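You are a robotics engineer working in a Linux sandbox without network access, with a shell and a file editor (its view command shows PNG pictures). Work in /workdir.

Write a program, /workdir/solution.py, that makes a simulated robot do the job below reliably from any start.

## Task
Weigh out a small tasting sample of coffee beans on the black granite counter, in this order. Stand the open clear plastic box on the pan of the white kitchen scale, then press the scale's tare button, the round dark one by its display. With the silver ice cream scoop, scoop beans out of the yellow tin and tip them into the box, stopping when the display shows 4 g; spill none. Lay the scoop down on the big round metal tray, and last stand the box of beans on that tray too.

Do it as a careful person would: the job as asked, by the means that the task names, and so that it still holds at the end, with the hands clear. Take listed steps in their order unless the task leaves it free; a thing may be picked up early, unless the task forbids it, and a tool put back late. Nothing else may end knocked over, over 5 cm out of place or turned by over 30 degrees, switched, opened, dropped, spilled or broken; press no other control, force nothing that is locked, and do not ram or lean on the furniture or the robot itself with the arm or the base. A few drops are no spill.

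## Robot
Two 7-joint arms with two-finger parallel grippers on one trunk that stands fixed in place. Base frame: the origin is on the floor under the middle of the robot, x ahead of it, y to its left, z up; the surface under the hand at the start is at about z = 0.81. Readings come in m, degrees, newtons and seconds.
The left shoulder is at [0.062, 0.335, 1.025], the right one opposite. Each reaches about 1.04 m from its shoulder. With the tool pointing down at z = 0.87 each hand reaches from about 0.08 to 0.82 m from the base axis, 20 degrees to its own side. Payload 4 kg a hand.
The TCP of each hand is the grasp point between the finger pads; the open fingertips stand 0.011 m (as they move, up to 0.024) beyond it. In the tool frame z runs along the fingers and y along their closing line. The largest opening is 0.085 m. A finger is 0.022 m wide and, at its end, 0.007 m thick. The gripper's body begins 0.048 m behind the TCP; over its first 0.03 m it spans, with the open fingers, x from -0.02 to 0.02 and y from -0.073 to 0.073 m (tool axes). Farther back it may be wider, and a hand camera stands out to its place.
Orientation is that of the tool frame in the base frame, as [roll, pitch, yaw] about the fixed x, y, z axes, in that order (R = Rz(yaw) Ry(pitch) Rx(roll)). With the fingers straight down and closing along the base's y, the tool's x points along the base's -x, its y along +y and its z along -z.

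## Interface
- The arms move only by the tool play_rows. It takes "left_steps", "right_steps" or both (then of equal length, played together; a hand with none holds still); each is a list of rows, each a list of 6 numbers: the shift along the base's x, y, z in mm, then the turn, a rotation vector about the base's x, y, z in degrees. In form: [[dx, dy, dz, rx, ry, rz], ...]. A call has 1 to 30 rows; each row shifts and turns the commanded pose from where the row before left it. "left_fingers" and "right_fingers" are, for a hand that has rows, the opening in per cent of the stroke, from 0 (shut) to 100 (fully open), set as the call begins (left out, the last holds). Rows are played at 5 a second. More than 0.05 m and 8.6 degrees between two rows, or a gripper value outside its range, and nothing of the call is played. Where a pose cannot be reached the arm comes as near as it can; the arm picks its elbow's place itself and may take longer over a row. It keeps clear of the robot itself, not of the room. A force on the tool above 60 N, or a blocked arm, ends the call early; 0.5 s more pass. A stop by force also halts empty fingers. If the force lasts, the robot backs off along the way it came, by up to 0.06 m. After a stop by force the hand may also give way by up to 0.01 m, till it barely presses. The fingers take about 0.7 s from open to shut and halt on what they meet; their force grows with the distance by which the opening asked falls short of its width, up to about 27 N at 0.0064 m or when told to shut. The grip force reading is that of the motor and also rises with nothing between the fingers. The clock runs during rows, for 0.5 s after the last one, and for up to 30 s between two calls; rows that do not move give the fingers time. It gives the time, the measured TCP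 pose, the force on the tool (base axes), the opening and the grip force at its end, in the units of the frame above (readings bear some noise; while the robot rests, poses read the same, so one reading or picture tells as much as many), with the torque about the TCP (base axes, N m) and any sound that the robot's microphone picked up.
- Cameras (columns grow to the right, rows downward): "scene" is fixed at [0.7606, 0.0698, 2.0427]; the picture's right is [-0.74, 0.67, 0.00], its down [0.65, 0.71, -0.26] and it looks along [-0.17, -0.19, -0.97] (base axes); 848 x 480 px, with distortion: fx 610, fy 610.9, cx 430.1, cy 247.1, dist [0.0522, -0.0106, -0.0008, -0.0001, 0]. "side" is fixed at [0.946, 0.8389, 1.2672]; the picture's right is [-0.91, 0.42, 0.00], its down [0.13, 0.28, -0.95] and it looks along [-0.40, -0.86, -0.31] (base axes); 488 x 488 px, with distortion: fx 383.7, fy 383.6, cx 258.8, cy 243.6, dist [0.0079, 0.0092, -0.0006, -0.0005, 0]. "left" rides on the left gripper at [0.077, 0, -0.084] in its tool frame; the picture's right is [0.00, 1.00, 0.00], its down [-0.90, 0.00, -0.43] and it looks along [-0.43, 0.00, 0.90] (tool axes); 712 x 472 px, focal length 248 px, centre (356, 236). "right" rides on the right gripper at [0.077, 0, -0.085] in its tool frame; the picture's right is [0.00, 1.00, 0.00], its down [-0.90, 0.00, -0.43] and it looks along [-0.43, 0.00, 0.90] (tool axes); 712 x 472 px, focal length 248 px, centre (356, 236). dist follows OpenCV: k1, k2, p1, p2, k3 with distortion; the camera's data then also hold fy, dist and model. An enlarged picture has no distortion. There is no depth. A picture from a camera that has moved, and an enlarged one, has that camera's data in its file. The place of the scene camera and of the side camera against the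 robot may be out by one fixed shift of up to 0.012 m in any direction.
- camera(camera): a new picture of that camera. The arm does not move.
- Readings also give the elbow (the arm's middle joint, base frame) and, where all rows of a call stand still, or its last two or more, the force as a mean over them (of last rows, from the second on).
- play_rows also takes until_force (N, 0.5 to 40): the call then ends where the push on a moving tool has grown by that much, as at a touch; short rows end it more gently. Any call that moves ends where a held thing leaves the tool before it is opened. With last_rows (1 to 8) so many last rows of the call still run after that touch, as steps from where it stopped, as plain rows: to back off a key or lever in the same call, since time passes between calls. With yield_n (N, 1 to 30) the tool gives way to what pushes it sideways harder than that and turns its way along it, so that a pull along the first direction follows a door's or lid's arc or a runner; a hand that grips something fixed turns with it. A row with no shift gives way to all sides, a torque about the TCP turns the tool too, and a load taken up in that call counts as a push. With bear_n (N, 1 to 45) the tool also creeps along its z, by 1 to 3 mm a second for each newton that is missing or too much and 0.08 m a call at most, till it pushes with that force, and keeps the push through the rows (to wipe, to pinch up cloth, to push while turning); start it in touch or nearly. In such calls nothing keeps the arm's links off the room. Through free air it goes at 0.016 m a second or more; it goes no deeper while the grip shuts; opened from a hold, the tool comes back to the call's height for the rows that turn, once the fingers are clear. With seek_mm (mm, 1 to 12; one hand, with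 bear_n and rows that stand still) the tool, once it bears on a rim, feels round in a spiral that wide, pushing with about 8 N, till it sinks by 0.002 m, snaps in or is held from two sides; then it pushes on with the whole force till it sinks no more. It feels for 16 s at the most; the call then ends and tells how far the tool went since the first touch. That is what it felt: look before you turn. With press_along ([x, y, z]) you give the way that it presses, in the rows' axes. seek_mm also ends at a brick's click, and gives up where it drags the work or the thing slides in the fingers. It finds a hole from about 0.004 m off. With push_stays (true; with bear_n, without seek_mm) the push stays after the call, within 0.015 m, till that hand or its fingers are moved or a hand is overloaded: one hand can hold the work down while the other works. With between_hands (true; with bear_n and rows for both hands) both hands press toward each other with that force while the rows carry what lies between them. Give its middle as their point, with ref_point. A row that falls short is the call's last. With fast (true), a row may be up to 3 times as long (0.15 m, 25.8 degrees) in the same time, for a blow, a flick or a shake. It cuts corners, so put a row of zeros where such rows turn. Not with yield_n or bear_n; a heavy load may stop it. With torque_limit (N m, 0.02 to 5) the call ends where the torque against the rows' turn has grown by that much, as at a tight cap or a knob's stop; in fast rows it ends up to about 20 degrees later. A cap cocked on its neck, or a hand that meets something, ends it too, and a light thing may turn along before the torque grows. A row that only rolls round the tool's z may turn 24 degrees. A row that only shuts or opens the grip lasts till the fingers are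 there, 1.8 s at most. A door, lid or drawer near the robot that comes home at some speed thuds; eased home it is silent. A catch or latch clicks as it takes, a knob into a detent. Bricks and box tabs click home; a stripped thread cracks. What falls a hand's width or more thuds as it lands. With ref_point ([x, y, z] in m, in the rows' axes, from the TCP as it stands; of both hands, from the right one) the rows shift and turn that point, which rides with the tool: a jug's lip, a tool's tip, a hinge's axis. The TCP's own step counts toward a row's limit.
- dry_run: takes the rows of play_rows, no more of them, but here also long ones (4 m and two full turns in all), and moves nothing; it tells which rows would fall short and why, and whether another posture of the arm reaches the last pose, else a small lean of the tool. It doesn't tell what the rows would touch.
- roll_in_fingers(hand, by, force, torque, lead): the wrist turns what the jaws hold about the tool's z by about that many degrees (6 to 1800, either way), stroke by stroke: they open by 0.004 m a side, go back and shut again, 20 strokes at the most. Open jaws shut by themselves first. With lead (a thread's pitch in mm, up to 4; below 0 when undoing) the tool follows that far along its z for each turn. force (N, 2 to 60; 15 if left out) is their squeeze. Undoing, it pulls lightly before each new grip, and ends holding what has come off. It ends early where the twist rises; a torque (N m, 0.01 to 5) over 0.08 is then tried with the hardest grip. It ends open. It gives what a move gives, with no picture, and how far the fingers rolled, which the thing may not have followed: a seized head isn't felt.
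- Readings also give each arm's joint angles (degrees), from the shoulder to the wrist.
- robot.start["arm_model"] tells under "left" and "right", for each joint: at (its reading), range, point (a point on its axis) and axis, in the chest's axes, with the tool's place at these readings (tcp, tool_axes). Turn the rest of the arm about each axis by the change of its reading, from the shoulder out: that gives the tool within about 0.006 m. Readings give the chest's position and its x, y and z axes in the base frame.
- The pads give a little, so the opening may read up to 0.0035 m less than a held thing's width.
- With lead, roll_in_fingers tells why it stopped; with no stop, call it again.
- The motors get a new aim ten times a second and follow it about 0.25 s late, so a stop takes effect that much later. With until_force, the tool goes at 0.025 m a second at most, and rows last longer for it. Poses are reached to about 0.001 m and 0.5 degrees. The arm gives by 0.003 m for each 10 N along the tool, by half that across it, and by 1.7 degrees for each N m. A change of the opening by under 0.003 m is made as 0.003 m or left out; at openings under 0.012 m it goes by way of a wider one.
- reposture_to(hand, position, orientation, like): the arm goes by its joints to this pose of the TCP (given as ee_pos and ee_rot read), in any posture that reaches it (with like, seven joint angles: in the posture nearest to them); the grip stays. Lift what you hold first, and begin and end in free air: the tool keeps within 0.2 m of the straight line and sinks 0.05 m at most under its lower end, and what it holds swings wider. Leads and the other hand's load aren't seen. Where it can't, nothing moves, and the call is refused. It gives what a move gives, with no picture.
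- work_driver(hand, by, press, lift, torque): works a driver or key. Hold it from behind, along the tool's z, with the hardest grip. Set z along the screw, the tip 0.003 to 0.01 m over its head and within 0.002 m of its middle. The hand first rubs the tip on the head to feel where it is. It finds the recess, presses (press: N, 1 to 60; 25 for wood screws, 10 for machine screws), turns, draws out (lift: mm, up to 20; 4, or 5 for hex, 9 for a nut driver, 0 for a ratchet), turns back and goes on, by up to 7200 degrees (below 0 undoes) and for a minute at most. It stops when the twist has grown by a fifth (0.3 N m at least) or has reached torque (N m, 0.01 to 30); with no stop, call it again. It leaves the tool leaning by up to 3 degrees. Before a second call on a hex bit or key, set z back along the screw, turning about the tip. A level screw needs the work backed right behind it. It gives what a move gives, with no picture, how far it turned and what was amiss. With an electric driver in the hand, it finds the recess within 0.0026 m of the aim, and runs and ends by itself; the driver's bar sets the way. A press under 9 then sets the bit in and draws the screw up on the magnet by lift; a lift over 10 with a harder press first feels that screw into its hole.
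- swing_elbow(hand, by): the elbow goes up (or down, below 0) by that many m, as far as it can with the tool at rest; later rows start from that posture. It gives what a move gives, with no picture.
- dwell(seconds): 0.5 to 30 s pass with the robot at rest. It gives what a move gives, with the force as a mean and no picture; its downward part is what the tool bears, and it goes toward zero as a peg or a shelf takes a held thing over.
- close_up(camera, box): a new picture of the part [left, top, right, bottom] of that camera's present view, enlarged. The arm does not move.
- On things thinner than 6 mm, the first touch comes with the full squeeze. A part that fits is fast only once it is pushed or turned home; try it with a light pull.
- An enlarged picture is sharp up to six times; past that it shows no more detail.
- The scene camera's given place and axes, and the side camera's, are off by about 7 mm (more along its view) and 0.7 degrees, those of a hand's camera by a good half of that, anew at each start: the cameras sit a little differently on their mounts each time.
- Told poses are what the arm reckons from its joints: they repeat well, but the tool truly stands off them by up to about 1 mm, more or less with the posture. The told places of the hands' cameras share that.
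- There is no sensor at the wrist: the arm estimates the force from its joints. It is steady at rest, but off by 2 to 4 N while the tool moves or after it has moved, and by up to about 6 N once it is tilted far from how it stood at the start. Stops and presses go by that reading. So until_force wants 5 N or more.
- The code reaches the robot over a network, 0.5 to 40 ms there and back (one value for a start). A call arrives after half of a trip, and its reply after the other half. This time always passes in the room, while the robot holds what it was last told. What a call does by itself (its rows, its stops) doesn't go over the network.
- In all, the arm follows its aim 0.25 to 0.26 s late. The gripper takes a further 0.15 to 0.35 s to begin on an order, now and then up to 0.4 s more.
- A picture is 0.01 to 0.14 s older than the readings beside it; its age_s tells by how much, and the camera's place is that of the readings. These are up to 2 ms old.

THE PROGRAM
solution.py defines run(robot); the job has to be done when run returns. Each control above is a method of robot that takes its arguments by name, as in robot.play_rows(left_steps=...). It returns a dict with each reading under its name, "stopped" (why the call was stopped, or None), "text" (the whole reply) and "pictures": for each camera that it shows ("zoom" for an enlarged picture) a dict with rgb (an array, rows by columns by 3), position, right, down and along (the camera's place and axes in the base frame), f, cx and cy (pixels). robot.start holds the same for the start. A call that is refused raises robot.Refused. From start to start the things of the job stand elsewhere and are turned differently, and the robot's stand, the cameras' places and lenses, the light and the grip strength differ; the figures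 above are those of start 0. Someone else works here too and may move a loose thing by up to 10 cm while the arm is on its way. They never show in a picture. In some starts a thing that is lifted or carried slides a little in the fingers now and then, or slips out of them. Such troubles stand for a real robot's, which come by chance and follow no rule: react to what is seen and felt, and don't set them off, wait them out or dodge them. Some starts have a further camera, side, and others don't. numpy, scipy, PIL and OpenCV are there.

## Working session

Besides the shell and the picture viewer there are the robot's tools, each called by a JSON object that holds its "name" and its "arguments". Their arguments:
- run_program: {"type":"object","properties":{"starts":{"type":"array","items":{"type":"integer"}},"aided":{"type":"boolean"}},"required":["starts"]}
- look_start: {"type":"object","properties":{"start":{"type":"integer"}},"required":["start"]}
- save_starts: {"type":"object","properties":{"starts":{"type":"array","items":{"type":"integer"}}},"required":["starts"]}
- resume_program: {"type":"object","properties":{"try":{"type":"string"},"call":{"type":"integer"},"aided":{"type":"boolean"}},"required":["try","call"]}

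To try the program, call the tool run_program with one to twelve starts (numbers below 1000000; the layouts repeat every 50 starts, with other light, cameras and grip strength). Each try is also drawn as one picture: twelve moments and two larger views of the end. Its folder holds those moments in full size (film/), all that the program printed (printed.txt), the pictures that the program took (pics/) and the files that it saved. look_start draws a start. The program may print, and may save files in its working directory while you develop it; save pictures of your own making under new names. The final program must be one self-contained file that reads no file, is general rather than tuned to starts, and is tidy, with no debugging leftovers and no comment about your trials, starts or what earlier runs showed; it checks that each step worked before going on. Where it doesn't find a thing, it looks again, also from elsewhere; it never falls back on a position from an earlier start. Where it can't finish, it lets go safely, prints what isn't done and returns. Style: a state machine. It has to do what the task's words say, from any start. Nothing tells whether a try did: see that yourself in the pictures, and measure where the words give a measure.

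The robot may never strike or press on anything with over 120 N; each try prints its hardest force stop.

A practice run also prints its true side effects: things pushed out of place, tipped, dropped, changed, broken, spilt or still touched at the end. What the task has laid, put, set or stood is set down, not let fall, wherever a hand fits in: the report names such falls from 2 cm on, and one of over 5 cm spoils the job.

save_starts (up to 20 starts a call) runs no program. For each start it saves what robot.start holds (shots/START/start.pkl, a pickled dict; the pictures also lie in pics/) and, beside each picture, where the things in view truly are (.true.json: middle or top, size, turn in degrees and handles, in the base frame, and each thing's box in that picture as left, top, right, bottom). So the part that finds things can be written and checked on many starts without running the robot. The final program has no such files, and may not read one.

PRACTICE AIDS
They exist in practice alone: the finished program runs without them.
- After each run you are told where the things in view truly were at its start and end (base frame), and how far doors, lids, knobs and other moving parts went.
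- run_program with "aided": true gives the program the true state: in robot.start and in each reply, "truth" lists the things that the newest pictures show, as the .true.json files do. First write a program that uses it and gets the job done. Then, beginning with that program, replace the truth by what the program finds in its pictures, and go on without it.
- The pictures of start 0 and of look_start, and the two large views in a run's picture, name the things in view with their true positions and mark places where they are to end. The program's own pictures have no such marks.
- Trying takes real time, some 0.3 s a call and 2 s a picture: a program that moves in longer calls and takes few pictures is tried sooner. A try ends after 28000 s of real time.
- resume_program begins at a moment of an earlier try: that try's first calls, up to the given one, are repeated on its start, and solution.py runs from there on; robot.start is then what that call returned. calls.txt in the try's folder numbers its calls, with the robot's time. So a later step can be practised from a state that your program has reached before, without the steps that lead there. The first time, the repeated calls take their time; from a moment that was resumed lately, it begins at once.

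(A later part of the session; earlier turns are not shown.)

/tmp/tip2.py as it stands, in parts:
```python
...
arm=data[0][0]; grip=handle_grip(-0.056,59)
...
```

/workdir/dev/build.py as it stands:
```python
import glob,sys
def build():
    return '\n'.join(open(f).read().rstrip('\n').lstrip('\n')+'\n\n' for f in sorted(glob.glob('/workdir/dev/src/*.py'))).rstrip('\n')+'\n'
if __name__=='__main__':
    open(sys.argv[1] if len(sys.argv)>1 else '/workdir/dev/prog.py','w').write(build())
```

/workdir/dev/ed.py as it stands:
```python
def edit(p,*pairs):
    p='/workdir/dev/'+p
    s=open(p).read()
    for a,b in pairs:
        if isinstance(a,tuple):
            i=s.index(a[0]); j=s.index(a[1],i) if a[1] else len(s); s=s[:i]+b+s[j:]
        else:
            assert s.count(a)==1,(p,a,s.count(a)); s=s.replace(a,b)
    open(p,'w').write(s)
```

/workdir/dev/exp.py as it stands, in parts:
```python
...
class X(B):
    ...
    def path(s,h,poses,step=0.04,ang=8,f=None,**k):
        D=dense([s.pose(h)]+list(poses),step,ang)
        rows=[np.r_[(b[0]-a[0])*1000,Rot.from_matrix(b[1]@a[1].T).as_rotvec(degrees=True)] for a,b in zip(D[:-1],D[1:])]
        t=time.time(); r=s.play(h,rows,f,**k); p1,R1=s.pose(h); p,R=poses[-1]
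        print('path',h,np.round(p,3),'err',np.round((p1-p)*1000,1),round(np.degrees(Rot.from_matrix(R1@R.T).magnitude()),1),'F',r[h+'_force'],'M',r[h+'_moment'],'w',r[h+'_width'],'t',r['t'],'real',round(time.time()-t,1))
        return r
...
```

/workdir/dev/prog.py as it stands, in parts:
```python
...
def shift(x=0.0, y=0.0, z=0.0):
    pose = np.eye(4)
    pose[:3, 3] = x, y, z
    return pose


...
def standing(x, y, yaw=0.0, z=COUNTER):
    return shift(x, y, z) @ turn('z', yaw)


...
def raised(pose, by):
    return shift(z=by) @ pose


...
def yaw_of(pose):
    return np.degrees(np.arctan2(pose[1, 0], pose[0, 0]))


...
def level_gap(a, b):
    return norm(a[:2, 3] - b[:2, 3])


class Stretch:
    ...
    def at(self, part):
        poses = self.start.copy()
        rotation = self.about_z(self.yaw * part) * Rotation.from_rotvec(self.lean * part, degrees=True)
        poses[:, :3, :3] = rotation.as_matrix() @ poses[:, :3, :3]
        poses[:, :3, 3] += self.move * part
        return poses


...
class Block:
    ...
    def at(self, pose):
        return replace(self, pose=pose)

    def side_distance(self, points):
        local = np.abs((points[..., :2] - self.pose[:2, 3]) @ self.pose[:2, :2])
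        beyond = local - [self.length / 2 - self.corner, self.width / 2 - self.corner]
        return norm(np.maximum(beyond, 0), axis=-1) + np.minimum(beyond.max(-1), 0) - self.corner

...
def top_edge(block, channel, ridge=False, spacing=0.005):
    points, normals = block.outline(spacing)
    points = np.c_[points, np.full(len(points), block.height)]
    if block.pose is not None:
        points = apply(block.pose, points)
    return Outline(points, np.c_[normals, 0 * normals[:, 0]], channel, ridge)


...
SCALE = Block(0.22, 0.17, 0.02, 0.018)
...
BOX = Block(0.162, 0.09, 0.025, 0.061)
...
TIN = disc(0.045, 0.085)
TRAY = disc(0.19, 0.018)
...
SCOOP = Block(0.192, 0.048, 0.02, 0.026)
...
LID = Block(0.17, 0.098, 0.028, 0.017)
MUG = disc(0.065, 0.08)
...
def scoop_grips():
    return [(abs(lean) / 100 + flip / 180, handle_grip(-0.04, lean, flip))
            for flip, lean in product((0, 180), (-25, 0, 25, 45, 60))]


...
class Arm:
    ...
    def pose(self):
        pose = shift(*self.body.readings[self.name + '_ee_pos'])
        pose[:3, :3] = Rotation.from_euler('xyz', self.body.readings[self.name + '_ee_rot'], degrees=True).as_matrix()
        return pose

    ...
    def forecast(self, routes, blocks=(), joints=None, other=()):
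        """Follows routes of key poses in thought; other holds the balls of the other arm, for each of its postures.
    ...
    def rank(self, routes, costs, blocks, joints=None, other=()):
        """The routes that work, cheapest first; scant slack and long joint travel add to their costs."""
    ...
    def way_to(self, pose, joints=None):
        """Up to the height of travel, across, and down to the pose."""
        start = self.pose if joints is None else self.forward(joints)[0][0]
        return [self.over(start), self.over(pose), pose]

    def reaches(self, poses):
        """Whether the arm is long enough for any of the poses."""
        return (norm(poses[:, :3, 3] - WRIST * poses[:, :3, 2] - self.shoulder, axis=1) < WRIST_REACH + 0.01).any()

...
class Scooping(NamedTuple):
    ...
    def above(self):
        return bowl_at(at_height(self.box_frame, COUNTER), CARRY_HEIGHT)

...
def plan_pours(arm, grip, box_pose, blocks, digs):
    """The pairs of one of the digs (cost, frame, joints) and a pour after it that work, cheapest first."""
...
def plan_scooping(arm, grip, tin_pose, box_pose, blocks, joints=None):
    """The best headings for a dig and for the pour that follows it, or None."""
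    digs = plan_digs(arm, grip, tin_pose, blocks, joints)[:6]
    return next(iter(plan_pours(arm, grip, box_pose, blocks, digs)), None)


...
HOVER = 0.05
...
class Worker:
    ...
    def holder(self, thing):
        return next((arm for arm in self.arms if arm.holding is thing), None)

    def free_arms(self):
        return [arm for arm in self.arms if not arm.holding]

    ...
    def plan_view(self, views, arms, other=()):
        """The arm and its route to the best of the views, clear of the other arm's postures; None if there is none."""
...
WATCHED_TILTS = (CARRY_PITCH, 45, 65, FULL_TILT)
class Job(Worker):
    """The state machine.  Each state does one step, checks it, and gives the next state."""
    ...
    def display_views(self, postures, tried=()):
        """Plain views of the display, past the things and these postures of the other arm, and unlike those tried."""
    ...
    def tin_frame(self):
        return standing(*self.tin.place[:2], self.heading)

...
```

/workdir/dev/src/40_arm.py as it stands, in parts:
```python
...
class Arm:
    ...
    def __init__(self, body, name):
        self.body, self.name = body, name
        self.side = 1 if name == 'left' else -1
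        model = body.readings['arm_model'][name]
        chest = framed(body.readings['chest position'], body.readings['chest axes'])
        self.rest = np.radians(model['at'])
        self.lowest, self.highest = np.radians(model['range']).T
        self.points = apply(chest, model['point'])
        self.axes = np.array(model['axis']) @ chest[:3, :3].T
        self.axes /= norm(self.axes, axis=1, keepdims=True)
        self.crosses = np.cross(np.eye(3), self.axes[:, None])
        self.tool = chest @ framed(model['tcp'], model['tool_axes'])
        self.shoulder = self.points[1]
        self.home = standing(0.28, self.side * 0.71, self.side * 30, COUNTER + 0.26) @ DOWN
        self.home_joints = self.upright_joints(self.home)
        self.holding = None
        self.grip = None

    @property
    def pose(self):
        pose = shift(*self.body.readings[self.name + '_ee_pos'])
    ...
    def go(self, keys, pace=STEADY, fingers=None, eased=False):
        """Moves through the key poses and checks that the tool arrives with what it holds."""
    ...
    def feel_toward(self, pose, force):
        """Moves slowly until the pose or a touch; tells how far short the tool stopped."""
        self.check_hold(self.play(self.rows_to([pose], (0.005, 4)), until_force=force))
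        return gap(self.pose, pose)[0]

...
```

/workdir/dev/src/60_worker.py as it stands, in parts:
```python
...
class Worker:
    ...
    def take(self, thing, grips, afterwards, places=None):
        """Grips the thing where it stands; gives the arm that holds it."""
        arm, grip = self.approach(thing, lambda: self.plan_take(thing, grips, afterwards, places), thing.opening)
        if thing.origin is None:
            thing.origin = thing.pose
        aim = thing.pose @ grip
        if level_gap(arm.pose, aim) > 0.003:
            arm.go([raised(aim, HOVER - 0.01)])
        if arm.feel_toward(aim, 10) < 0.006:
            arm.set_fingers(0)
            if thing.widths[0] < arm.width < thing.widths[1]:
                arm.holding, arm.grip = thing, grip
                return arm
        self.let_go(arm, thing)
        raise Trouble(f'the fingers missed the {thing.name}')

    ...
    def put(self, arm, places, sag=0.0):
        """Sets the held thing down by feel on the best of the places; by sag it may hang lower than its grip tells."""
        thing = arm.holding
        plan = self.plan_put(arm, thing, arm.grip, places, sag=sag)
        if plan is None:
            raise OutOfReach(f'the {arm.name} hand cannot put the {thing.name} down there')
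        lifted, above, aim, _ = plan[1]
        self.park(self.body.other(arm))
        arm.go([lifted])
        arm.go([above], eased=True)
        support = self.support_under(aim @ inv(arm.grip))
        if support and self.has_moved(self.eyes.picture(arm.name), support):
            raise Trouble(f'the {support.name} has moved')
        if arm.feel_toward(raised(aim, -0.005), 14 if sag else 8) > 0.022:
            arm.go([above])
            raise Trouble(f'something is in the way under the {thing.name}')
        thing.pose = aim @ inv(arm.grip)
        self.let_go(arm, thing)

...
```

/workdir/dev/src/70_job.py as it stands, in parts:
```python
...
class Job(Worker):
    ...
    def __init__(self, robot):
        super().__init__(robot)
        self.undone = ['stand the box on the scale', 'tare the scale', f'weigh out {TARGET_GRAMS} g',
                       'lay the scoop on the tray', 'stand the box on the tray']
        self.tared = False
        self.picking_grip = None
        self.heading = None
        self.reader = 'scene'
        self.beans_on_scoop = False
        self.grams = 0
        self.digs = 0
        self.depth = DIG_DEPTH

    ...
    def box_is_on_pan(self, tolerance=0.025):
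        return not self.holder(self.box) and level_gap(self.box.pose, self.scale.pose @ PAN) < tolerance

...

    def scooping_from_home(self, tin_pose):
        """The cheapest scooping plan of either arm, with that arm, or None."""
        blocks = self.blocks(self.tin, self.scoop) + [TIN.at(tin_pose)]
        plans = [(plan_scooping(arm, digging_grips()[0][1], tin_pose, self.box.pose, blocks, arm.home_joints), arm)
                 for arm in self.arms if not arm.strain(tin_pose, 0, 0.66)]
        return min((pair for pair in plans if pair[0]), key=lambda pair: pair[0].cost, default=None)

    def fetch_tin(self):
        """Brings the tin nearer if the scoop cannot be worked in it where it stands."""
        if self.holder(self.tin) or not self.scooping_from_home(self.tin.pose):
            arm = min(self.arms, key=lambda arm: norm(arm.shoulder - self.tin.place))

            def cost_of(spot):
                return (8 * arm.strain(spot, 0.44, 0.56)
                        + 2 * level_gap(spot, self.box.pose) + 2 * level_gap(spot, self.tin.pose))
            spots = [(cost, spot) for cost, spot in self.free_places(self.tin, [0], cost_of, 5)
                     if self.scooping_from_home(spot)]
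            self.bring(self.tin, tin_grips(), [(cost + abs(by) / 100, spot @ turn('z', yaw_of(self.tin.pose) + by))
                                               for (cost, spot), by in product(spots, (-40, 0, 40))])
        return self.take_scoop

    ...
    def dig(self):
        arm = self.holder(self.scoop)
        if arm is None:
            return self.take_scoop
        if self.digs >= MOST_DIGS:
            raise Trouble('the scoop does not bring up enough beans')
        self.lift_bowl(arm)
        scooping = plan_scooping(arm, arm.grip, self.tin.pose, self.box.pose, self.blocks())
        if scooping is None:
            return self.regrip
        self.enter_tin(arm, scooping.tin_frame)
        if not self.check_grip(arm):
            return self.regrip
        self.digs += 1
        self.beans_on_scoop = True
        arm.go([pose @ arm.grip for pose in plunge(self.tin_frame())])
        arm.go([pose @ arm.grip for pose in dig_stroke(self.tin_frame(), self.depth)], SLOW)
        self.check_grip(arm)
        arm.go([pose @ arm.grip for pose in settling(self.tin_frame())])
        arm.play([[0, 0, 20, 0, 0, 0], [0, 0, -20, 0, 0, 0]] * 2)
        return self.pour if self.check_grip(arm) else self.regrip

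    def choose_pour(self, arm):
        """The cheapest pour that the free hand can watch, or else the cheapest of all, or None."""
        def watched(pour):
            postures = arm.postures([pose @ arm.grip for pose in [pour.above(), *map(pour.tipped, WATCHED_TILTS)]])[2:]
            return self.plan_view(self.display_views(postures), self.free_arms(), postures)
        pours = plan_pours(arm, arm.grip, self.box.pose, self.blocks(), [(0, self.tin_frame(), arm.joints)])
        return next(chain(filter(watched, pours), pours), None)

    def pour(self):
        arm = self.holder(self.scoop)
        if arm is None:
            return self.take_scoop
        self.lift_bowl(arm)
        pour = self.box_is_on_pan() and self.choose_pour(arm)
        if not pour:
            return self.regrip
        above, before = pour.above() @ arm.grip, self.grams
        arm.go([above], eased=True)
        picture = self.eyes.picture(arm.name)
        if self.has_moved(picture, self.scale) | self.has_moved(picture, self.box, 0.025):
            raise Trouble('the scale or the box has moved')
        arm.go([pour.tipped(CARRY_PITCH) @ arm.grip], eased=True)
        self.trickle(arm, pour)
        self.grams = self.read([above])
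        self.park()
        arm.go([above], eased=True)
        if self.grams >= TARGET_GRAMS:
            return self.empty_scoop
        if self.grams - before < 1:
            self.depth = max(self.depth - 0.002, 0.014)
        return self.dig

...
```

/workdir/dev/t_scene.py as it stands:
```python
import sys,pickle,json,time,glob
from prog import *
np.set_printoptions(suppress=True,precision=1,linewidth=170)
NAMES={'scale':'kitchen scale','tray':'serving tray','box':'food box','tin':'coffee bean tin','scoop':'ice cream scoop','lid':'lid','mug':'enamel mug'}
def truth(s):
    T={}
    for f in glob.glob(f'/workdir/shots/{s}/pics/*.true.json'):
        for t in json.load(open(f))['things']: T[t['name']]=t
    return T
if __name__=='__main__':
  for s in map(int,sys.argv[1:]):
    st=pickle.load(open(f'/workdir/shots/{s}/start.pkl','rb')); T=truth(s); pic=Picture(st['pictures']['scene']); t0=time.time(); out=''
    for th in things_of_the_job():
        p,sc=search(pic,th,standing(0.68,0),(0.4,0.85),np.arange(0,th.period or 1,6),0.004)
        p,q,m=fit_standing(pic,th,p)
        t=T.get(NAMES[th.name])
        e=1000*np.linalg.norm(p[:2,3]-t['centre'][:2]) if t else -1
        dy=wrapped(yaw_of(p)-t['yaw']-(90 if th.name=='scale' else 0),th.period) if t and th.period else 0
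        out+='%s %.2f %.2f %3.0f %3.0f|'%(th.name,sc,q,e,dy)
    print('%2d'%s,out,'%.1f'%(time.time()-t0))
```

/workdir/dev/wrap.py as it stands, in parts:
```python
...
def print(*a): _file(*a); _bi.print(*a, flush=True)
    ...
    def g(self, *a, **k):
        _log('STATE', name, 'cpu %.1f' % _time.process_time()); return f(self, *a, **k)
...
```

```bash
cd /workdir/dev; cat > /tmp/lay.py <<'EOF'
import sys; sys.path.insert(0,'/workdir/dev')
from prog import *
from t_scene import truth,NAMES
for n in range(30):
    T=truth(n); sc=T['kitchen scale']; F=standing(*sc['centre'][:2],sc['yaw']+90)
    s='%2d scale %.2f %5.2f %4.0f |'%(n,*sc['centre'][:2],yaw_of(F))
    for k in ('box','scoop','tin','tray'):
        t=T.get(NAMES[k])
        if t:
            p=(inv(F)@np.r_[t['centre'],1])[:2]; s+=' %s %5.2f %5.2f (%5.2f %5.2f) %4.0f|'%(k,*t['centre'][:2],*p,t['yaw'])
    print(s)
EOF
python /tmp/lay.py; ls /workdir/shots | wc -l
```

```text
 0 scale 0.62 -0.10    0 | box  0.50 -0.30 (-0.12 -0.20)  -90| scoop  0.48  0.25 (-0.14  0.34)   31| tin  0.79  0.08 ( 0.17  0.18)  -91| tray  0.85 -0.44 ( 0.23 -0.34)   95|
 1 scale 0.62  0.14    0 | box  0.50 -0.06 (-0.12 -0.20)  -90| scoop  0.48  0.38 (-0.14  0.23)  133| tin  0.81  0.20 ( 0.19  0.06)   34| tray  0.83 -0.20 ( 0.21 -0.35)  161|
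 2 scale 0.57  0.11    0 | box  0.41 -0.10 (-0.15 -0.21)  -13| scoop  0.61  0.67 ( 0.04  0.56)   83| tin  0.42  0.34 (-0.15  0.23)   48| tray  0.84 -0.40 ( 0.27 -0.51) -115|
 3 scale 0.65  0.00    0 | box  0.41 -0.15 (-0.24 -0.15)  -42| scoop  0.67  0.38 ( 0.02  0.38)  127| tin  0.51  0.39 (-0.14  0.39)   51| tray  0.88 -0.36 ( 0.23 -0.36)  -80|
 4 scale 0.57  0.20    0 | box  0.40 -0.01 (-0.17 -0.21) -154| scoop  0.45  0.56 (-0.12  0.36) -123| tin  0.59  0.35 ( 0.03  0.16)  162| tray  0.78 -0.29 ( 0.21 -0.49)  112|
 5 scale 0.57  0.11    0 | box  0.48 -0.08 (-0.09 -0.19)   -9| scoop  0.43  0.54 (-0.14  0.42)   93| tin  0.49  0.30 (-0.08  0.19) -100| tray  0.86 -0.25 ( 0.29 -0.36)  168|
 6 scale 0.57 -0.07    0 | box  0.45 -0.23 (-0.12 -0.17)  179| scoop  0.61  0.20 ( 0.04  0.27)  -35| tin  0.38  0.22 (-0.19  0.28)  -52| tray  0.81 -0.58 ( 0.24 -0.51)   92|
 7 scale 0.68  0.10    0 | box  0.41 -0.04 (-0.26 -0.15)   12| scoop  0.53  0.30 (-0.15  0.20) -175| tin  0.90  0.31 ( 0.23  0.21)  -92| tray  0.88 -0.34 ( 0.20 -0.44)  -80|
 8 scale 0.57 -0.15    0 | box  0.46 -0.31 (-0.11 -0.16) -167| scoop  0.41  0.28 (-0.16  0.43)   26| tin  0.63  0.29 ( 0.06  0.44)   33| tray  0.78 -0.53 ( 0.21 -0.38)  -81|
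 9 scale 0.57  0.13    0 | box  0.38 -0.04 (-0.19 -0.17)   94| scoop  0.51  0.60 (-0.06  0.47)   87| tin  0.62  0.45 ( 0.05  0.32)   84| tray  0.77 -0.24 ( 0.20 -0.36)  147|
10 scale 0.57  0.07    0 | box  0.40 -0.11 (-0.17 -0.17)  -25| scoop  0.38  0.36 (-0.19  0.30)  -99| tin  0.70  0.35 ( 0.13  0.28)  129| tray  0.85 -0.30 ( 0.28 -0.37)   74|
11 scale 0.68  0.00    0 | box  0.46 -0.23 (-0.23 -0.23)  -11| scoop  0.69  0.52 ( 0.00  0.52)  -39| tin  0.87  0.15 ( 0.19  0.15)  119| tray  0.90 -0.34 ( 0.22 -0.34) -180|
12 scale 0.57 -0.04    0 | box  0.40 -0.29 (-0.17 -0.25)   -3| scoop  0.41  0.24 (-0.16  0.29) -123| tin  0.79  0.21 ( 0.22  0.25) -102| tray  0.79 -0.45 ( 0.22 -0.40) -157|
13 scale 0.62  0.09    0 | box  0.50 -0.07 (-0.12 -0.16)  177| scoop  0.71  0.32 ( 0.09  0.22)   21| tin  0.46  0.28 (-0.16  0.19)  180| tray  0.88 -0.30 ( 0.26 -0.39)   44|
14 scale 0.57  0.00    0 | box  0.41 -0.17 (-0.16 -0.17)  -14| scoop  0.50  0.47 (-0.07  0.47) -156| tin  0.48  0.23 (-0.09  0.23)    3| tray  0.81 -0.53 ( 0.24 -0.53) -137|
15 scale 0.53  0.00    0 | box  0.40 -0.16 (-0.13 -0.16)   -1| scoop  0.40  0.37 (-0.13  0.37)  102| tin  0.66  0.30 ( 0.13  0.30)  102| tray  0.81 -0.51 ( 0.28 -0.51)  -77|
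16 scale 0.62 -0.14    0 | box  0.47 -0.35 (-0.15 -0.20)  153| scoop  0.65  0.39 ( 0.03  0.53)  144| tin  0.46  0.04 (-0.16  0.18)   23| tray  0.85 -0.54 ( 0.23 -0.40)   -5|
17 scale 0.57 -0.04    0 | box  0.40 -0.24 (-0.17 -0.20)  136| scoop  0.45  0.51 (-0.12  0.55)  -91| tin  0.47  0.19 (-0.10  0.23)  -74| tray  0.78 -0.51 ( 0.21 -0.46) -146|
18 scale 0.57  0.21    0 | box  0.41  0.04 (-0.16 -0.17)    7| scoop  0.43  0.65 (-0.14  0.44) -170| tin  0.55  0.37 (-0.02  0.16)   13| tray  0.74 -0.31 ( 0.17 -0.53)  -97|
19 scale 0.77 -0.10  180 | box  0.91  0.05 (-0.14 -0.15) -178| scoop  0.75 -0.41 ( 0.02  0.31)    5| tin  0.72 -0.28 ( 0.05  0.18) -147| tray  0.58  0.46 ( 0.19 -0.56)  -89|
20 scale 0.57 -0.12    0 | box  0.49 -0.32 (-0.08 -0.19) -101| scoop  0.47  0.08 (-0.09  0.20)   38| tin  0.73  0.06 ( 0.16  0.18)  -15| tray  0.82 -0.60 ( 0.25 -0.47)  179|
21 scale 0.71  0.00    0 | box  0.52 -0.07 (-0.19 -0.07)   76| scoop  0.63  0.57 (-0.08  0.57)   96| tin  0.88  0.24 ( 0.17  0.24)  163| tray  0.88 -0.40 ( 0.17 -0.40)  -73|
22 scale 0.57 -0.14    0 | box  0.39 -0.31 (-0.18 -0.17) -101| scoop  0.59  0.34 ( 0.02  0.49)  -25| tin  0.76 -0.06 ( 0.19  0.09)    6| tray  0.78 -0.55 ( 0.21 -0.41)  133|
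23 scale 0.57  0.18    0 | box  0.48 -0.02 (-0.09 -0.20)  -79| scoop  0.71  0.38 ( 0.14  0.20) -165| tin  0.43  0.54 (-0.14  0.36)  -21| tray  0.79 -0.22 ( 0.22 -0.40)  -84|
24 scale 0.57  0.15    0 | box  0.42 -0.04 (-0.15 -0.19)   33| scoop  0.45  0.47 (-0.12  0.31)  -95| tin  0.59  0.33 ( 0.02  0.18) -176| tray  0.83 -0.39 ( 0.26 -0.55)  100|
25 scale 0.77 -0.05    0 | box  0.61 -0.25 (-0.16 -0.20)   40| scoop  0.62  0.50 (-0.15  0.55)   29| tin  0.56  0.16 (-0.21  0.21)  158| tray  0.93 -0.38 ( 0.16 -0.33)  -90|
26 scale 0.57  0.18    0 | box  0.40  0.00 (-0.17 -0.18)  179| scoop  0.45  0.56 (-0.12  0.38) -115| tin  0.77  0.47 ( 0.20  0.29) -167| tray  0.79 -0.24 ( 0.22 -0.42)   85|
27 scale 0.69  0.00    0 | box  0.55 -0.17 (-0.14 -0.17)   21| scoop  0.46  0.43 (-0.22  0.43)  -85| tin  0.46  0.25 (-0.23  0.25) -140| tray  0.85 -0.33 ( 0.16 -0.33)  -90|
28 scale 0.57 -0.14    0 | box  0.40 -0.26 (-0.17 -0.12)   85| scoop  0.42  0.24 (-0.15  0.38)  119| tin  0.72  0.11 ( 0.15  0.25) -125| tray  0.76 -0.47 ( 0.19 -0.33)   -4|
29 scale 0.57 -0.20    0 | box  0.45 -0.40 (-0.12 -0.20)  -90| scoop  0.47  0.19 (-0.10  0.39) -128| tin  0.75 -0.03 ( 0.18  0.17)  118| tray  0.83 -0.61 ( 0.26 -0.41) -138|
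30
```

```bash
cd /workdir/dev; cat > /tmp/e2.py <<'EOF'
import sys; sys.path.insert(0,'/workdir/dev')
from ed import edit
edit('src/40_arm.py',
 ("""        self.grip = None

""","""        self.grip = None
        self.gripped_width = None

"""))
edit('src/60_worker.py',
 ("arm.holding, arm.grip = thing, grip\n","arm.holding, arm.grip, arm.gripped_width = thing, grip, arm.width\n"),
 ("""        if arm.feel_toward(raised(aim, -0.005), 14 if sag else 8) > 0.022:
""","""        has_slid = abs(arm.width - arm.gripped_width) > 0.002
        if arm.feel_toward(raised(aim, -0.005), 14 if sag else 8) > (0.035 if has_slid else 0.022):
"""))
EOF
python /tmp/e2.py; python build.py
cat > fake_rand.py <<'EOF'
"""Planning test on made-up layouts mixed from the shown ones."""
import sys; sys.path.insert(0,'/workdir/dev')
import fake, copy
from fake import *
from t_scene import truth as real
L=[real(n) for n in range(30)]
def frame(T): sc=T['kitchen scale']; return standing(*sc['centre'][:2],sc['yaw']+90)
SH={'box':BOX,'scoop':SCOOP,'tin':TIN,'tray':TRAY}
def made(seed):
    r=np.random.default_rng(seed); n=int(r.integers(30)) if seed%8 else 19
    T={'kitchen scale':copy.deepcopy(L[n]['kitchen scale'])}
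    if n==19: T['kitchen scale']['centre'][0]+=r.uniform(-0.08,0.03); T['kitchen scale']['centre'][1]+=r.uniform(-0.1,0.25)
    F=frame(T); B=[SCALE.at(F),MUG.at(F@shift(0.18,0.44)),LID.at(F@standing(-0.14,-0.4,90,0))]
    for k in ('tray','box','tin','scoop'):
        for i in range(2000):
            O=L[r.integers(30)]; p=(inv(frame(O))@np.r_[O[NAMES[k]]['centre'],1])[:2]+r.uniform(-0.025,0.025,2)
            P=F@standing(*p,r.uniform(-180,180),0); b=SH[k].at(P); pts=top_edge(b,'grey').points
            if 0.38<P[0,3]<0.93 and abs(P[1,3])<0.68 and min(x.side_distance(pts).min() for x in B)>(0.005 if k=='tray' else 0.02) and pts[:,0].min()>0.3: break
        else: return made(seed+100000)
        B.append(b); T[NAMES[k]]={'centre':P[:3,3].tolist(),'yaw':yaw_of(P)}
    return n,T
def bare(picture,block):
    p=top_edge(block,'grey').points; return p[:,0].min()>0.32 and np.abs(p[:,1]).max()<0.82
if __name__=='__main__':
    S.bare_counter=bare
    for seed in map(int,sys.argv[1:]):
        n,T=made(seed); fake.truth=lambda n:T
        print('seed',seed,' '.join('%s %.2f %.2f %.0f'%(k,*T[NAMES[k]]['centre'][:2],T[NAMES[k]]['yaw']) for k in ('scale','box','scoop','tin','tray')),end=' || ')
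        fake.go(n)
EOF
cd /workdir; (OMP_NUM_THREADS=1 timeout 560 python dev/fake_rand.py $(seq 0 2 79) > /tmp/f0.txt 2>&1 &  OMP_NUM_THREADS=1 timeout 560 python dev/fake_rand.py $(seq 1 2 79) > /tmp/f1.txt 2>&1; wait); cat /tmp/f0.txt /tmp/f1.txt | wc -l; cat /tmp/f0.txt /tmp/f1.txt | grep -c '!Done.$';  cat /tmp/f0.txt /tmp/f1.txt | grep '!.*!\|Not done\|Trace' | cut -c1-700
```

```text
80
73
seed 20 scale 0.57 0.18 -90 box 0.46 -0.02 42 scoop 0.45 0.53 151 tin 0.62 0.49 73 tray 0.78 -0.21 8 || 26 t 665 cpu 30 pics 110 rep 3 head -45 r:box(0.60 0.18) [occl x] l:scoop(0.47 0.60) roll1:115 roll-1:115 l:scoop(0.51 0.63) roll1:115 roll-1:115 l:scoop(0.44 0.56) roll1:115 roll-1:115 l:scoop(0.51 0.63) roll1:115 roll-1:115 l:scoop(0.47 0.46) roll1:115 roll-1:115 l:scoop(0.51 0.63) roll1:115 roll-1:115 l:scoop(0.44 0.56) roll1:115 roll-1:115 l:scoop(0.44 0.56) roll1:115 roll-1:115 l:scoop(0.51 0.63) !dig: the scoop does not bring up enough beans l:scoop(0.44 0.63) !Not done: weigh out 4 g; lay the scoop on the tray; stand the box on the tray
seed 24 scale 0.73 -0.06 90 box 0.84 0.11 -21 scoop 0.81 -0.62 63 tin 0.73 -0.25 -143 tray 0.50 0.34 -155 || 19 t 106 cpu 6 pics 22 rep 1 head None l:box(0.70 -0.06) [occl x] r:tin(0.61 -0.21) !turn_scoop: no hand can take the scoop and go on with it r:tin(0.73 -0.25) !Not done: weigh out 4 g; lay the scoop on the tray; stand the box on the tray
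seed 28 scale 0.79 0.07 90 box 0.92 0.28 -143 scoop 0.89 -0.34 -36 tin 0.78 -0.10 172 tray 0.65 0.42 119 || 19 t 60 cpu 3 pics 16 rep 0 head None l:box(0.76 0.07) !tare: no hand reaches the tare button !Not done: tare the scale; weigh out 4 g; lay the scoop on the tray; stand the box on the tray
seed 32 scale 0.71 0.00 90 box 0.91 0.22 -61 scoop 0.86 -0.42 84 tin 0.85 -0.18 -162 tray 0.50 0.39 -10 || 19 t 108 cpu 6 pics 22 rep 2 head None l:box(0.68 0.00) [occl x] r:tin(0.61 -0.21) !turn_scoop: no hand can take the scoop and go on with it r:tin(0.85 -0.18) !Not done: weigh out 4 g; lay the scoop on the tray; stand the box on the tray
seed 56 scale 0.77 -0.19 90 box 0.88 0.01 -148 scoop 0.85 -0.65 -102 tin 0.56 -0.42 -6 tray 0.57 0.14 85 || 19 t 62 cpu 5 pics 19 rep 0 head None r:box(0.74 -0.19) [occl x] !turn_scoop: no hand can take the scoop and go on with it !Not done: weigh out 4 g; lay the scoop on the tray; stand the box on the tray
seed 64 scale 0.79 -0.02 90 box 0.89 0.18 54 scoop 0.87 -0.23 -156 tin 0.64 -0.20 -110 tray 0.60 0.41 30 || 19 t 65 cpu 5 pics 18 rep 0 head None l:box(0.77 -0.02) !turn_scoop: no hand can take the scoop and go on with it !Not done: weigh out 4 g; lay the scoop on the tray; stand the box on the tray
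seed 72 scale 0.78 -0.20 90 box 0.90 -0.01 105 scoop 0.91 -0.59 61 tin 0.53 -0.40 -114 tray 0.58 0.13 112 || 19 t 76 cpu 5 pics 20 rep 1 head None l:box(0.75 -0.20) [occl x] !turn_scoop: no hand can take the scoop and go on with it !Not done: weigh out 4 g; lay the scoop on the tray; stand the box on the tray
```

```bash
cd /workdir/dev; cat > /tmp/d20.py <<'EOF'
import sys; sys.path.insert(0,'/workdir/dev')
import fake_rand, fake
from fake_rand import *
np.set_printoptions(suppress=True,precision=2,linewidth=200)
S.bare_counter=bare
n,T=made(int(sys.argv[1])); fake.truth=lambda n:T
pp=S.plan_pours; cp=Job.choose_pour; ps=S.plan_scooping
def lean(g): return np.degrees(np.arctan2(g[0,2],-g[2,2]))
def cp2(s,arm):
    r=cp(s,arm); print('choose',r and r.cost,'lean %.1f'%lean(arm.grip),'heading',s.heading,np.degrees(arm.joints).round(),file=sys.stderr); return r
Job.choose_pour=cp2
def ps2(arm,grip,*a):
    r=ps(arm,grip,*a); print('  plan',r and (round(r.cost,2),round(yaw_of(r.tin_frame)),round(yaw_of(r.box_frame)),r.roll_side),'lean %.1f'%lean(grip),file=sys.stderr); return r
S.plan_scooping=ps2
cg=Job.check_grip
def cg2(s,arm):
    r=cg(s,arm); print('  check',r,'lean %.1f'%lean(arm.grip),file=sys.stderr); return r
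Job.check_grip=cg2
fake.go(n)
EOF
OMP_NUM_THREADS=1 python /tmp/d20.py 20 2>&1 | head -50
```

```text
  plan (np.float64(1.5), -60, -65, 1) lean 60.0
  plan (np.float64(1.5), -60, -65, 1) lean 60.0
  plan (np.float64(1.99), -60, -65, 1) lean 60.0
  plan (np.float64(1.55), -30, -20, 1) lean 48.0
  plan (np.float64(2.07), -45, -65, 1) lean 60.0
  check True lean 58.5
  check True lean 57.0
  check True lean 55.5
choose 2.028241240732296 lean 55.5 heading -45.000000000000014 [[-14.  33.  42.  76. 137. -83. -77.]]
  plan None lean 55.5
  check True lean 54.0
  check True lean 52.5
  plan (np.float64(1.5), -60, -65, 1) lean 60.0
  plan (np.float64(1.83), -60, -65, 1) lean 60.0
  plan None lean 48.0
  plan (np.float64(1.83), -60, -65, 1) lean 60.0
  check True lean 58.5
  check True lean 57.0
  check True lean 55.5
choose None lean 55.5 heading -59.99999999999999 [[-24.  39.  28.  61. 142. -91. -70.]]
  check True lean 54.0
  check True lean 52.5
  plan (np.float64(1.5), -60, -65, 1) lean 60.0
  plan (np.float64(1.77), -60, -65, 1) lean 60.0
  plan None lean 48.0
  plan (np.float64(1.78), -60, -65, 1) lean 60.0
  check True lean 58.5
  check True lean 57.0
  check True lean 55.5
choose None lean 55.5 heading -59.99999999999999 [[-23.  39.  30.  62. 141. -91. -70.]]
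  check True lean 54.0
  check True lean 52.5
  plan (np.float64(1.5), -60, -65, 1) lean 60.0
  plan (np.float64(1.91), -60, -65, 1) lean 60.0
  plan None lean 48.0
  plan (np.float64(1.85), -60, -65, 1) lean 60.0
  check True lean 58.5
  check True lean 57.0
  check True lean 55.5
choose None lean 55.5 heading -59.99999999999999 [[-25.  39.  26.  61. 143. -90. -71.]]
  check True lean 54.0
  check True lean 52.5
  plan (np.float64(1.5), -60, -65, 1) lean 60.0
  plan (np.float64(1.77), -60, -65, 1) lean 60.0
  plan None lean 48.0
  plan (np.float64(1.78), -60, -65, 1) lean 60.0
  check True lean 58.5
  check True lean 57.0
  check True lean 55.5
choose None lean 55.5 heading -59.99999999999999 [[-23.  39.  31.  62. 140. -92. -69.]]
```

```bash
cd /workdir/dev; cat > /tmp/e3.py <<'EOF'
import sys; sys.path.insert(0,'/workdir/dev')
from ed import edit
edit('src/70_job.py',
 ("""        self.heading = None
""","""        self.heading = None
        self.dead_ends = []  # Poses of the tin from which no way on was found for the scoop.
"""),
 ('''        """The cheapest scooping plan of either arm, with that arm, or None."""
''','''        """The cheapest scooping plan of either arm, with that arm, or None."""
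        if sum(level_gap(tin_pose, pose) < 0.05 for pose in self.dead_ends) > 1:
            return None
'''),
 ("""        if scooping is None:
            return self.regrip
""","""        if scooping is None:
            self.dead_ends.append(self.tin.pose)
            return self.regrip
"""),
 ("""        pour = self.box_is_on_pan() and self.choose_pour(arm)
        if not pour:
            return self.regrip
""","""        if not self.box_is_on_pan():
            return self.regrip
        pour = self.choose_pour(arm)
        if pour is None:
            self.dead_ends.append(self.tin.pose)
            return self.regrip
"""))
EOF
python /tmp/e3.py; python build.py; cd /workdir; OMP_NUM_THREADS=1 python dev/fake_rand.py 20
(OMP_NUM_THREADS=1 timeout 540 python dev/fake_rand.py $(seq 81 2 160) > /tmp/f0.txt 2>&1 &  OMP_NUM_THREADS=1 timeout 540 python dev/fake_rand.py $(seq 82 4 240) > /tmp/f1.txt 2>&1; wait); cat /tmp/f0.txt /tmp/f1.txt | wc -l; cat /tmp/f0.txt /tmp/f1.txt | grep -c '!Done.$';  cat /tmp/f0.txt /tmp/f1.txt | grep '!.*!\|Not done\|Trace' | cut -c1-700
```

```text
seed 20 scale 0.57 0.18 -90 box 0.46 -0.02 42 scoop 0.45 0.53 151 tin 0.62 0.49 73 tray 0.78 -0.21 8 || 26 t 546 cpu 23 pics 100 rep 3 head -45 r:box(0.60 0.18) [occl x] l:scoop(0.47 0.60) roll1:115 roll-1:115 l:scoop(0.51 0.63) roll1:115 roll-1:115 l:scoop(0.44 0.56) l:tin(0.61 0.39) roll1:115 roll-1:115 l:scoop(0.44 0.39) roll1:115 roll-1:115 l:scoop(0.47 0.53) l:tin(0.54 0.35) roll1:115 roll-1:115 l:scoop(0.68 -0.20) l:tin(0.62 0.49) r:box(0.78 -0.21) !Done.
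80
79
seed 162 scale 0.53 0.00 -90 box 0.42 -0.20 -105 scoop 0.67 0.20 -43 tin 0.73 0.28 -164 tray 0.79 -0.50 113 || 15 t 102 cpu 7 pics 22 rep 0 head None r:box(0.56 0.00) [occl x] l:tin(0.54 0.18) !turn_scoop: no hand can take the scoop and go on with it l:tin(0.73 0.28) !Not done: weigh out 4 g; lay the scoop on the tray; stand the box on the tray
```

```bash
cd /workdir/dev; cat > /tmp/e4.py <<'EOF'
import sys; sys.path.insert(0,'/workdir/dev')
from ed import edit
edit('src/70_job.py',
 (("    def scooping_from_home(self, tin_pose):","        plans = [(plan_scooping(arm, digging"),
'''    def scoop_in_reach(self, blocks):
        return self.holder(self.scoop) or any(
            arm.rank([arm.way_to(self.scoop.pose @ grip, arm.home_joints) for _, grip in scoop_grips()],
                     0, blocks, arm.home_joints) for arm in self.arms)

    def scooping_from_home(self, tin_pose):
        """With the tin in this pose, the cheapest scooping plan of either arm and that arm, or None."""
        blocks = self.blocks(self.tin, self.scoop) + [TIN.at(tin_pose)]
        if sum(level_gap(tin_pose, pose) < 0.05 for pose in self.dead_ends) > 1 or not self.scoop_in_reach(blocks):
            return None
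'''),
 ('"""Brings the tin nearer if the scoop cannot be worked in it where it stands."""','"""Moves the tin if, where it stands, the scoop cannot be taken or worked in it."""'))
EOF
python /tmp/e4.py; python build.py; cd /workdir; OMP_NUM_THREADS=1 python dev/fake_rand.py 162 20 24 32 64
(OMP_NUM_THREADS=1 timeout 500 python dev/fake_rand.py $(seq 241 2 320) > /tmp/f0.txt 2>&1 &  OMP_NUM_THREADS=1 timeout 500 python dev/fake_rand.py $(seq 242 4 400) > /tmp/f1.txt 2>&1; wait); cat /tmp/f0.txt /tmp/f1.txt | wc -l; cat /tmp/f0.txt /tmp/f1.txt | grep -c '!Done.$';  cat /tmp/f0.txt /tmp/f1.txt | grep '!.*!\|Not done\|Trace' | cut -c1-700
```

```text
seed 162 scale 0.53 0.00 -90 box 0.42 -0.20 -105 scoop 0.67 0.20 -43 tin 0.73 0.28 -164 tray 0.79 -0.50 113 || 15 t 102 cpu 7 pics 22 rep 0 head None r:box(0.56 0.00) [occl x] l:tin(0.54 0.18) !turn_scoop: no hand can take the scoop and go on with it l:tin(0.73 0.28) !Not done: weigh out 4 g; lay the scoop on the tray; stand the box on the tray
seed 20 scale 0.57 0.18 -90 box 0.46 -0.02 42 scoop 0.45 0.53 151 tin 0.62 0.49 73 tray 0.78 -0.21 8 || 26 t 546 cpu 22 pics 100 rep 3 head -45 r:box(0.60 0.18) [occl x] l:scoop(0.47 0.60) roll1:115 roll-1:115 l:scoop(0.51 0.63) roll1:115 roll-1:115 l:scoop(0.44 0.56) l:tin(0.61 0.39) roll1:115 roll-1:115 l:scoop(0.44 0.39) roll1:115 roll-1:115 l:scoop(0.47 0.53) l:tin(0.54 0.35) roll1:115 roll-1:115 l:scoop(0.68 -0.20) l:tin(0.62 0.49) r:box(0.78 -0.21) !Done.
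seed 24 scale 0.73 -0.06 90 box 0.84 0.11 -21 scoop 0.81 -0.62 63 tin 0.73 -0.25 -143 tray 0.50 0.34 -155 || 19 t 72 cpu 5 pics 20 rep 1 head None l:box(0.70 -0.06) [occl x] !fetch_tin: no hand can take the tin and go on with it !Not done: weigh out 4 g; lay the scoop on the tray; stand the box on the tray
seed 32 scale 0.71 0.00 90 box 0.91 0.22 -61 scoop 0.86 -0.42 84 tin 0.85 -0.18 -162 tray 0.50 0.39 -10 || 19 t 70 cpu 5 pics 20 rep 1 head None l:box(0.68 0.00) [occl x] !fetch_tin: no hand can take the tin and go on with it !Not done: weigh out 4 g; lay the scoop on the tray; stand the box on the tray
seed 64 scale 0.79 -0.02 90 box 0.89 0.18 54 scoop 0.87 -0.23 -156 tin 0.64 -0.20 -110 tray 0.60 0.41 30 || 19 t 65 cpu 5 pics 18 rep 0 head None l:box(0.77 -0.02) !turn_scoop: no hand can take the scoop and go on with it !Not done: weigh out 4 g; lay the scoop on the tray; stand the box on the tray
80
79
seed 310 scale 0.57 0.20 -90 box 0.44 -0.01 67 scoop 0.58 0.46 42 tin 0.79 0.38 -85 tray 0.87 -0.30 66 || 4 t 192 cpu 14 pics 40 rep 3 head 30 r:box(0.60 0.20) [occl x] l:tin(0.68 0.35) [occl pour] !pour: no hand can get a view [occl pour] !pour: no hand can get a view [occl pour] !pour: no hand can get a view [occl pour] !pour: no hand can get a view roll1:115 roll-1:115 l:scoop(0.54 0.42) l:tin(0.79 0.38) !Not done: weigh out 4 g; lay the scoop on the tray; stand the box on the tray
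```

```bash
cd /workdir/dev; cat > /tmp/d162.py <<'EOF'
import sys; sys.path.insert(0,'/workdir/dev')
import fake_rand, fake
from fake_rand import *
np.set_printoptions(suppress=True,precision=2,linewidth=200)
S.bare_counter=bare
n,T=made(int(sys.argv[1])); fake.truth=lambda n:T
pt=Job.plan_take
def lean(g): return np.degrees(np.arctan2(g[0,2],-g[2,2]))
def pt2(s,thing,grips,afterwards,places=None):
    if thing is s.scoop:
        print('plan_take',len(grips),'places',None if places is None else [(round(p[0,3],2),round(p[1,3],2),round(yaw_of(p))) for p in places],file=sys.stderr)
        for arm in s.arms:
            routes=[arm.way_to(raised(thing.pose@g,HOVER))+[thing.pose@g] for _,g in grips]
            sl=[arm.forecast(np.array([r]),s.blocks(thing))[0][0] for r in routes]
            print('  ',arm.name,np.array(sl),[places is None or bool(arm.reaches(places@g)) for _,g in grips],file=sys.stderr)
    def aw(arm,grip,j):
        r=afterwards(arm,grip,j)
        if thing is s.scoop: print('    after',arm.name,'lean %.0f'%lean(grip),r and r[0],np.degrees(j).round(),file=sys.stderr)
        return r
    return pt(s,thing,grips,aw,places)
Job.plan_take=pt2
fake.go(n)
EOF
for s in 162 64; do OMP_NUM_THREADS=1 python /tmp/d162.py $s 2>&1 | head -14; done
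```

```text
plan_take 2 places None
   left [ 0.03 -0.21] [True, True]
   right [-176.01 -162.7 ] [True, True]
plan_take 10 places [(np.float64(0.68), np.float64(0.21), -60), (np.float64(0.72), np.float64(0.18), -60), (np.float64(0.72), np.float64(0.25), -20), (np.float64(0.75), np.float64(0.21), -20), (np.float64(0.72), np.float64(0.25), -40), (np.float64(0.75), np.float64(0.21), -40), (np.float64(0.72), np.float64(0.11), -80), (np.float64(0.72), np.float64(0.11), -100), (np.float64(0.72), np.float64(0.11), -60), (np.float64(0.61), np.float64(0.32), -60), (np.float64(0.75), np.float64(0.28), 0), (np.float64(0.75), np.float64(0.14), -60), (np.float64(0.75), np.float64(0.14), -40), (np.float64(0.58), np.float64(0.35), -60), (np.float64(0.79), np.float64(0.25), -20)]
   left [   0.36    0.21   -0.51   -0.57   -0.44   -0.51    0.21    0.48  -52.29 -102.15] [True, True, True, True, True, True, True, True, True, True]
   right [-137.14 -154.78 -133.59 -152.16 -170.72 -128.17 -152.92 -175.37 -151.39 -137.75] [False, False, False, False, False, False, False, False, True, True]
    after left lean -25 None [[ 12.  69. -14.  33.  23. 102.  23.]]
    after left lean -25 None [[  21.   69.   23.   34.   -8.  100. -146.]]
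plan_take 10 places [(np.float64(0.68), np.float64(0.21), -60), (np.float64(0.72), np.float64(0.18), -60), (np.float64(0.72), np.float64(0.25), -20), (np.float64(0.75), np.float64(0.21), -20), (np.float64(0.72), np.float64(0.25), -40), (np.float64(0.75), np.float64(0.21), -40), (np.float64(0.72), np.float64(0.11), -80), (np.float64(0.72), np.float64(0.11), -100), (np.float64(0.72), np.float64(0.11), -60), (np.float64(0.61), np.float64(0.32), -60), (np.float64(0.75), np.float64(0.28), 0), (np.float64(0.75), np.float64(0.14), -60), (np.float64(0.75), np.float64(0.14), -40), (np.float64(0.58), np.float64(0.35), -60), (np.float64(0.79), np.float64(0.25), -20)]
   left [   0.37    0.21   -0.51   -0.57   -2.73   -0.51    0.21    0.51  -50.82 -104.52] [True, True, True, True, True, True, True, True, True, True]
   right [-137.14 -154.78 -133.59 -152.16 -170.72 -128.17 -152.92 -175.37 -151.39 -137.75] [False, False, False, False, False, False, False, False, True, True]
    after left lean -25 None [[ 13.  69. -11.  33.  20. 101.  24.]]
    after left lean -25 None [[  18.   68.    8.   34.    4.  100. -150.]]
plan_take 10 places [(np.float64(0.68), np.float64(0.21), -60), (np.float64(0.72), np.float64(0.18), -60), (np.float64(0.72), np.float64(0.25), -20), (np.float64(0.75), np.float64(0.21), -20), (np.float64(0.72), np.float64(0.25), -40), (np.float64(0.75), np.float64(0.21), -40), (np.float64(0.72), np.float64(0.11), -80), (np.float64(0.72), np.float64(0.11), -100), (np.float64(0.72), np.float64(0.11), -60), (np.float64(0.61), np.float64(0.32), -60), (np.float64(0.75), np.float64(0.28), 0), (np.float64(0.75), np.float64(0.14), -60), (np.float64(0.75), np.float64(0.14), -40), (np.float64(0.58), np.float64(0.35), -60), (np.float64(0.79), np.float64(0.25), -20)]
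plan_take 2 places None
   left [-271.65 -282.21] [True, True]
   right [-158.27 -144.35] [True, True]
plan_take 10 places [(np.float64(0.79), np.float64(-0.24), 80), (np.float64(0.79), np.float64(-0.31), 0), (np.float64(0.82), np.float64(-0.35), 60), (np.float64(0.79), np.float64(-0.38), -80), (np.float64(0.79), np.float64(-0.45), 60), (np.float64(0.82), np.float64(-0.21), 40), (np.float64(0.82), np.float64(-0.42), 60), (np.float64(0.79), np.float64(-0.45), -80), (np.float64(0.75), np.float64(-0.52), 60), (np.float64(0.72), np.float64(-0.56), 40), (np.float64(0.54), np.float64(-0.03), 80), (np.float64(0.79), np.float64(-0.31), 80), (np.float64(0.82), np.float64(-0.28), 20)]
   left [-279.49 -292.02 -290.57 -280.65 -268.39 -256.6  -267.24 -268.96 -195.96 -152.95] [True, True, True, False, False, True, True, True, True, True]
   right [  -7.2   -96.61 -121.2  -136.72 -154.57 -137.64 -144.13  -15.6     1.47    1.14] [True, True, True, True, True, True, True, True, True, False]
    after right lean -45 None [[ -3.  65. -15.  55. -14.  19.  37.]]
plan_take 10 places [(np.float64(0.79), np.float64(-0.24), 80), (np.float64(0.79), np.float64(-0.31), 0), (np.float64(0.82), np.float64(-0.35), 60), (np.float64(0.79), np.float64(-0.38), -80), (np.float64(0.79), np.float64(-0.45), 60), (np.float64(0.82), np.float64(-0.21), 40), (np.float64(0.82), np.float64(-0.42), 60), (np.float64(0.79), np.float64(-0.45), -80), (np.float64(0.75), np.float64(-0.52), 60), (np.float64(0.72), np.float64(-0.56), 40), (np.float64(0.54), np.float64(-0.03), 80), (np.float64(0.79), np.float64(-0.31), 80), (np.float64(0.82), np.float64(-0.28), 20)]
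   left [-179.67 -263.96 -304.29 -264.19 -234.24 -230.29 -255.4  -287.24 -206.26 -176.11] [True, True, True, False, False, True, True, True, True, True]
   right [  -7.2   -96.61 -121.2  -136.72 -154.57 -137.64 -144.13  -15.6     1.47    1.14] [True, True, True, True, True, True, True, True, True, False]
    after right lean -45 None [[ -3.  65. -15.  55. -14.  19.  37.]]
plan_take 10 places [(np.float64(0.79), np.float64(-0.24), 80), (np.float64(0.79), np.float64(-0.31), 0), (np.float64(0.82), np.float64(-0.35), 60), (np.float64(0.79), np.float64(-0.38), -80), (np.float64(0.79), np.float64(-0.45), 60), (np.float64(0.82), np.float64(-0.21), 40), (np.float64(0.82), np.float64(-0.42), 60), (np.float64(0.79), np.float64(-0.45), -80), (np.float64(0.75), np.float64(-0.52), 60), (np.float64(0.72), np.float64(-0.56), 40), (np.float64(0.54), np.float64(-0.03), 80), (np.float64(0.79), np.float64(-0.31), 80), (np.float64(0.82), np.float64(-0.28), 20)]
   left [-179.67 -263.96 -304.29 -264.19 -234.24 -230.29 -255.4  -287.24 -206.26 -176.11] [True, True, True, False, False, True, True, True, True, True]
   right [  -7.2   -96.61 -121.2  -136.72 -154.57 -137.64 -144.13  -15.6     1.47    1.14] [True, True, True, True, True, True, True, True, True, False]
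```

```bash
cd /workdir/dev; cat > /tmp/d310.py <<'EOF'
import sys; sys.path.insert(0,'/workdir/dev')
import fake_rand, fake
from fake_rand import *
np.set_printoptions(suppress=True,precision=2,linewidth=200)
S.bare_counter=bare
n,T=made(int(sys.argv[1])); fake.truth=lambda n:T
cp=Job.choose_pour
def cp2(s,arm):
    print('choose',np.degrees(arm.joints).round(),file=sys.stderr)
    pours=plan_pours(arm,arm.grip,s.box.pose,s.blocks(),[(0,s.tin_frame(),arm.joints)])
    for pour in pours:
        postures=arm.postures([pose@arm.grip for pose in [pour.above(),*map(pour.tipped,WATCHED_TILTS)]])[2:]
        v=s.display_views(postures); pv=s.plan_view(v,s.free_arms(),postures)
        print('  ',round(pour.cost,2),round(yaw_of(pour.box_frame)),pour.roll_side,len(v),bool(pv),file=sys.stderr)
    return cp(s,arm)
Job.choose_pour=cp2
gv=Job.go_to_view
def gv2(s,views,arms,other=()):
    if len(other): print('  go_to_view',len(views),len(other),bool(s.plan_view(views,arms,other)),np.degrees(s.holder(s.scoop).joints).round(),file=sys.stderr)
    return gv(s,views,arms,other)
Job.go_to_view=gv2
fake.go(n)
EOF
OMP_NUM_THREADS=1 python /tmp/d310.py 310 2>&1 | head -30
```

```text
choose [[   6.   35.  -22.   68. -145.  -79.   88.]]
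   0.47 50 -1 180 False
   0.72 65 -1 204 False
  go_to_view 180 4 False [[  22.   35.  -26.   82. -143.  -72.   72.]]
choose [[  22.   32.  -27.   74. -145.  -81.   77.]]
   0.44 50 -1 180 False
   0.71 65 -1 204 False
  go_to_view 180 4 False [[  22.   35.  -26.   82. -143.  -72.   72.]]
choose [[  22.   32.  -27.   74. -145.  -81.   77.]]
   0.44 50 -1 180 False
   0.71 65 -1 204 False
  go_to_view 180 4 False [[  22.   35.  -26.   82. -143.  -72.   72.]]
choose [[  22.   32.  -27.   74. -145.  -81.   77.]]
   0.44 50 -1 180 False
   0.71 65 -1 204 False
  go_to_view 180 4 False [[  22.   35.  -26.   82. -143.  -72.   72.]]
4 t 192 cpu 24 pics 40 rep 3 head 30 r:box(0.60 0.20) [occl x] l:tin(0.68 0.35) [occl pour] !pour: no hand can get a view [occl pour] !pour: no hand can get a view [occl pour] !pour: no hand can get a view [occl pour] !pour: no hand can get a view roll1:115 roll-1:115 l:scoop(0.54 0.42) l:tin(0.79 0.38) !Not done: weigh out 4 g; lay the scoop on the tray; stand the box on the tray
```

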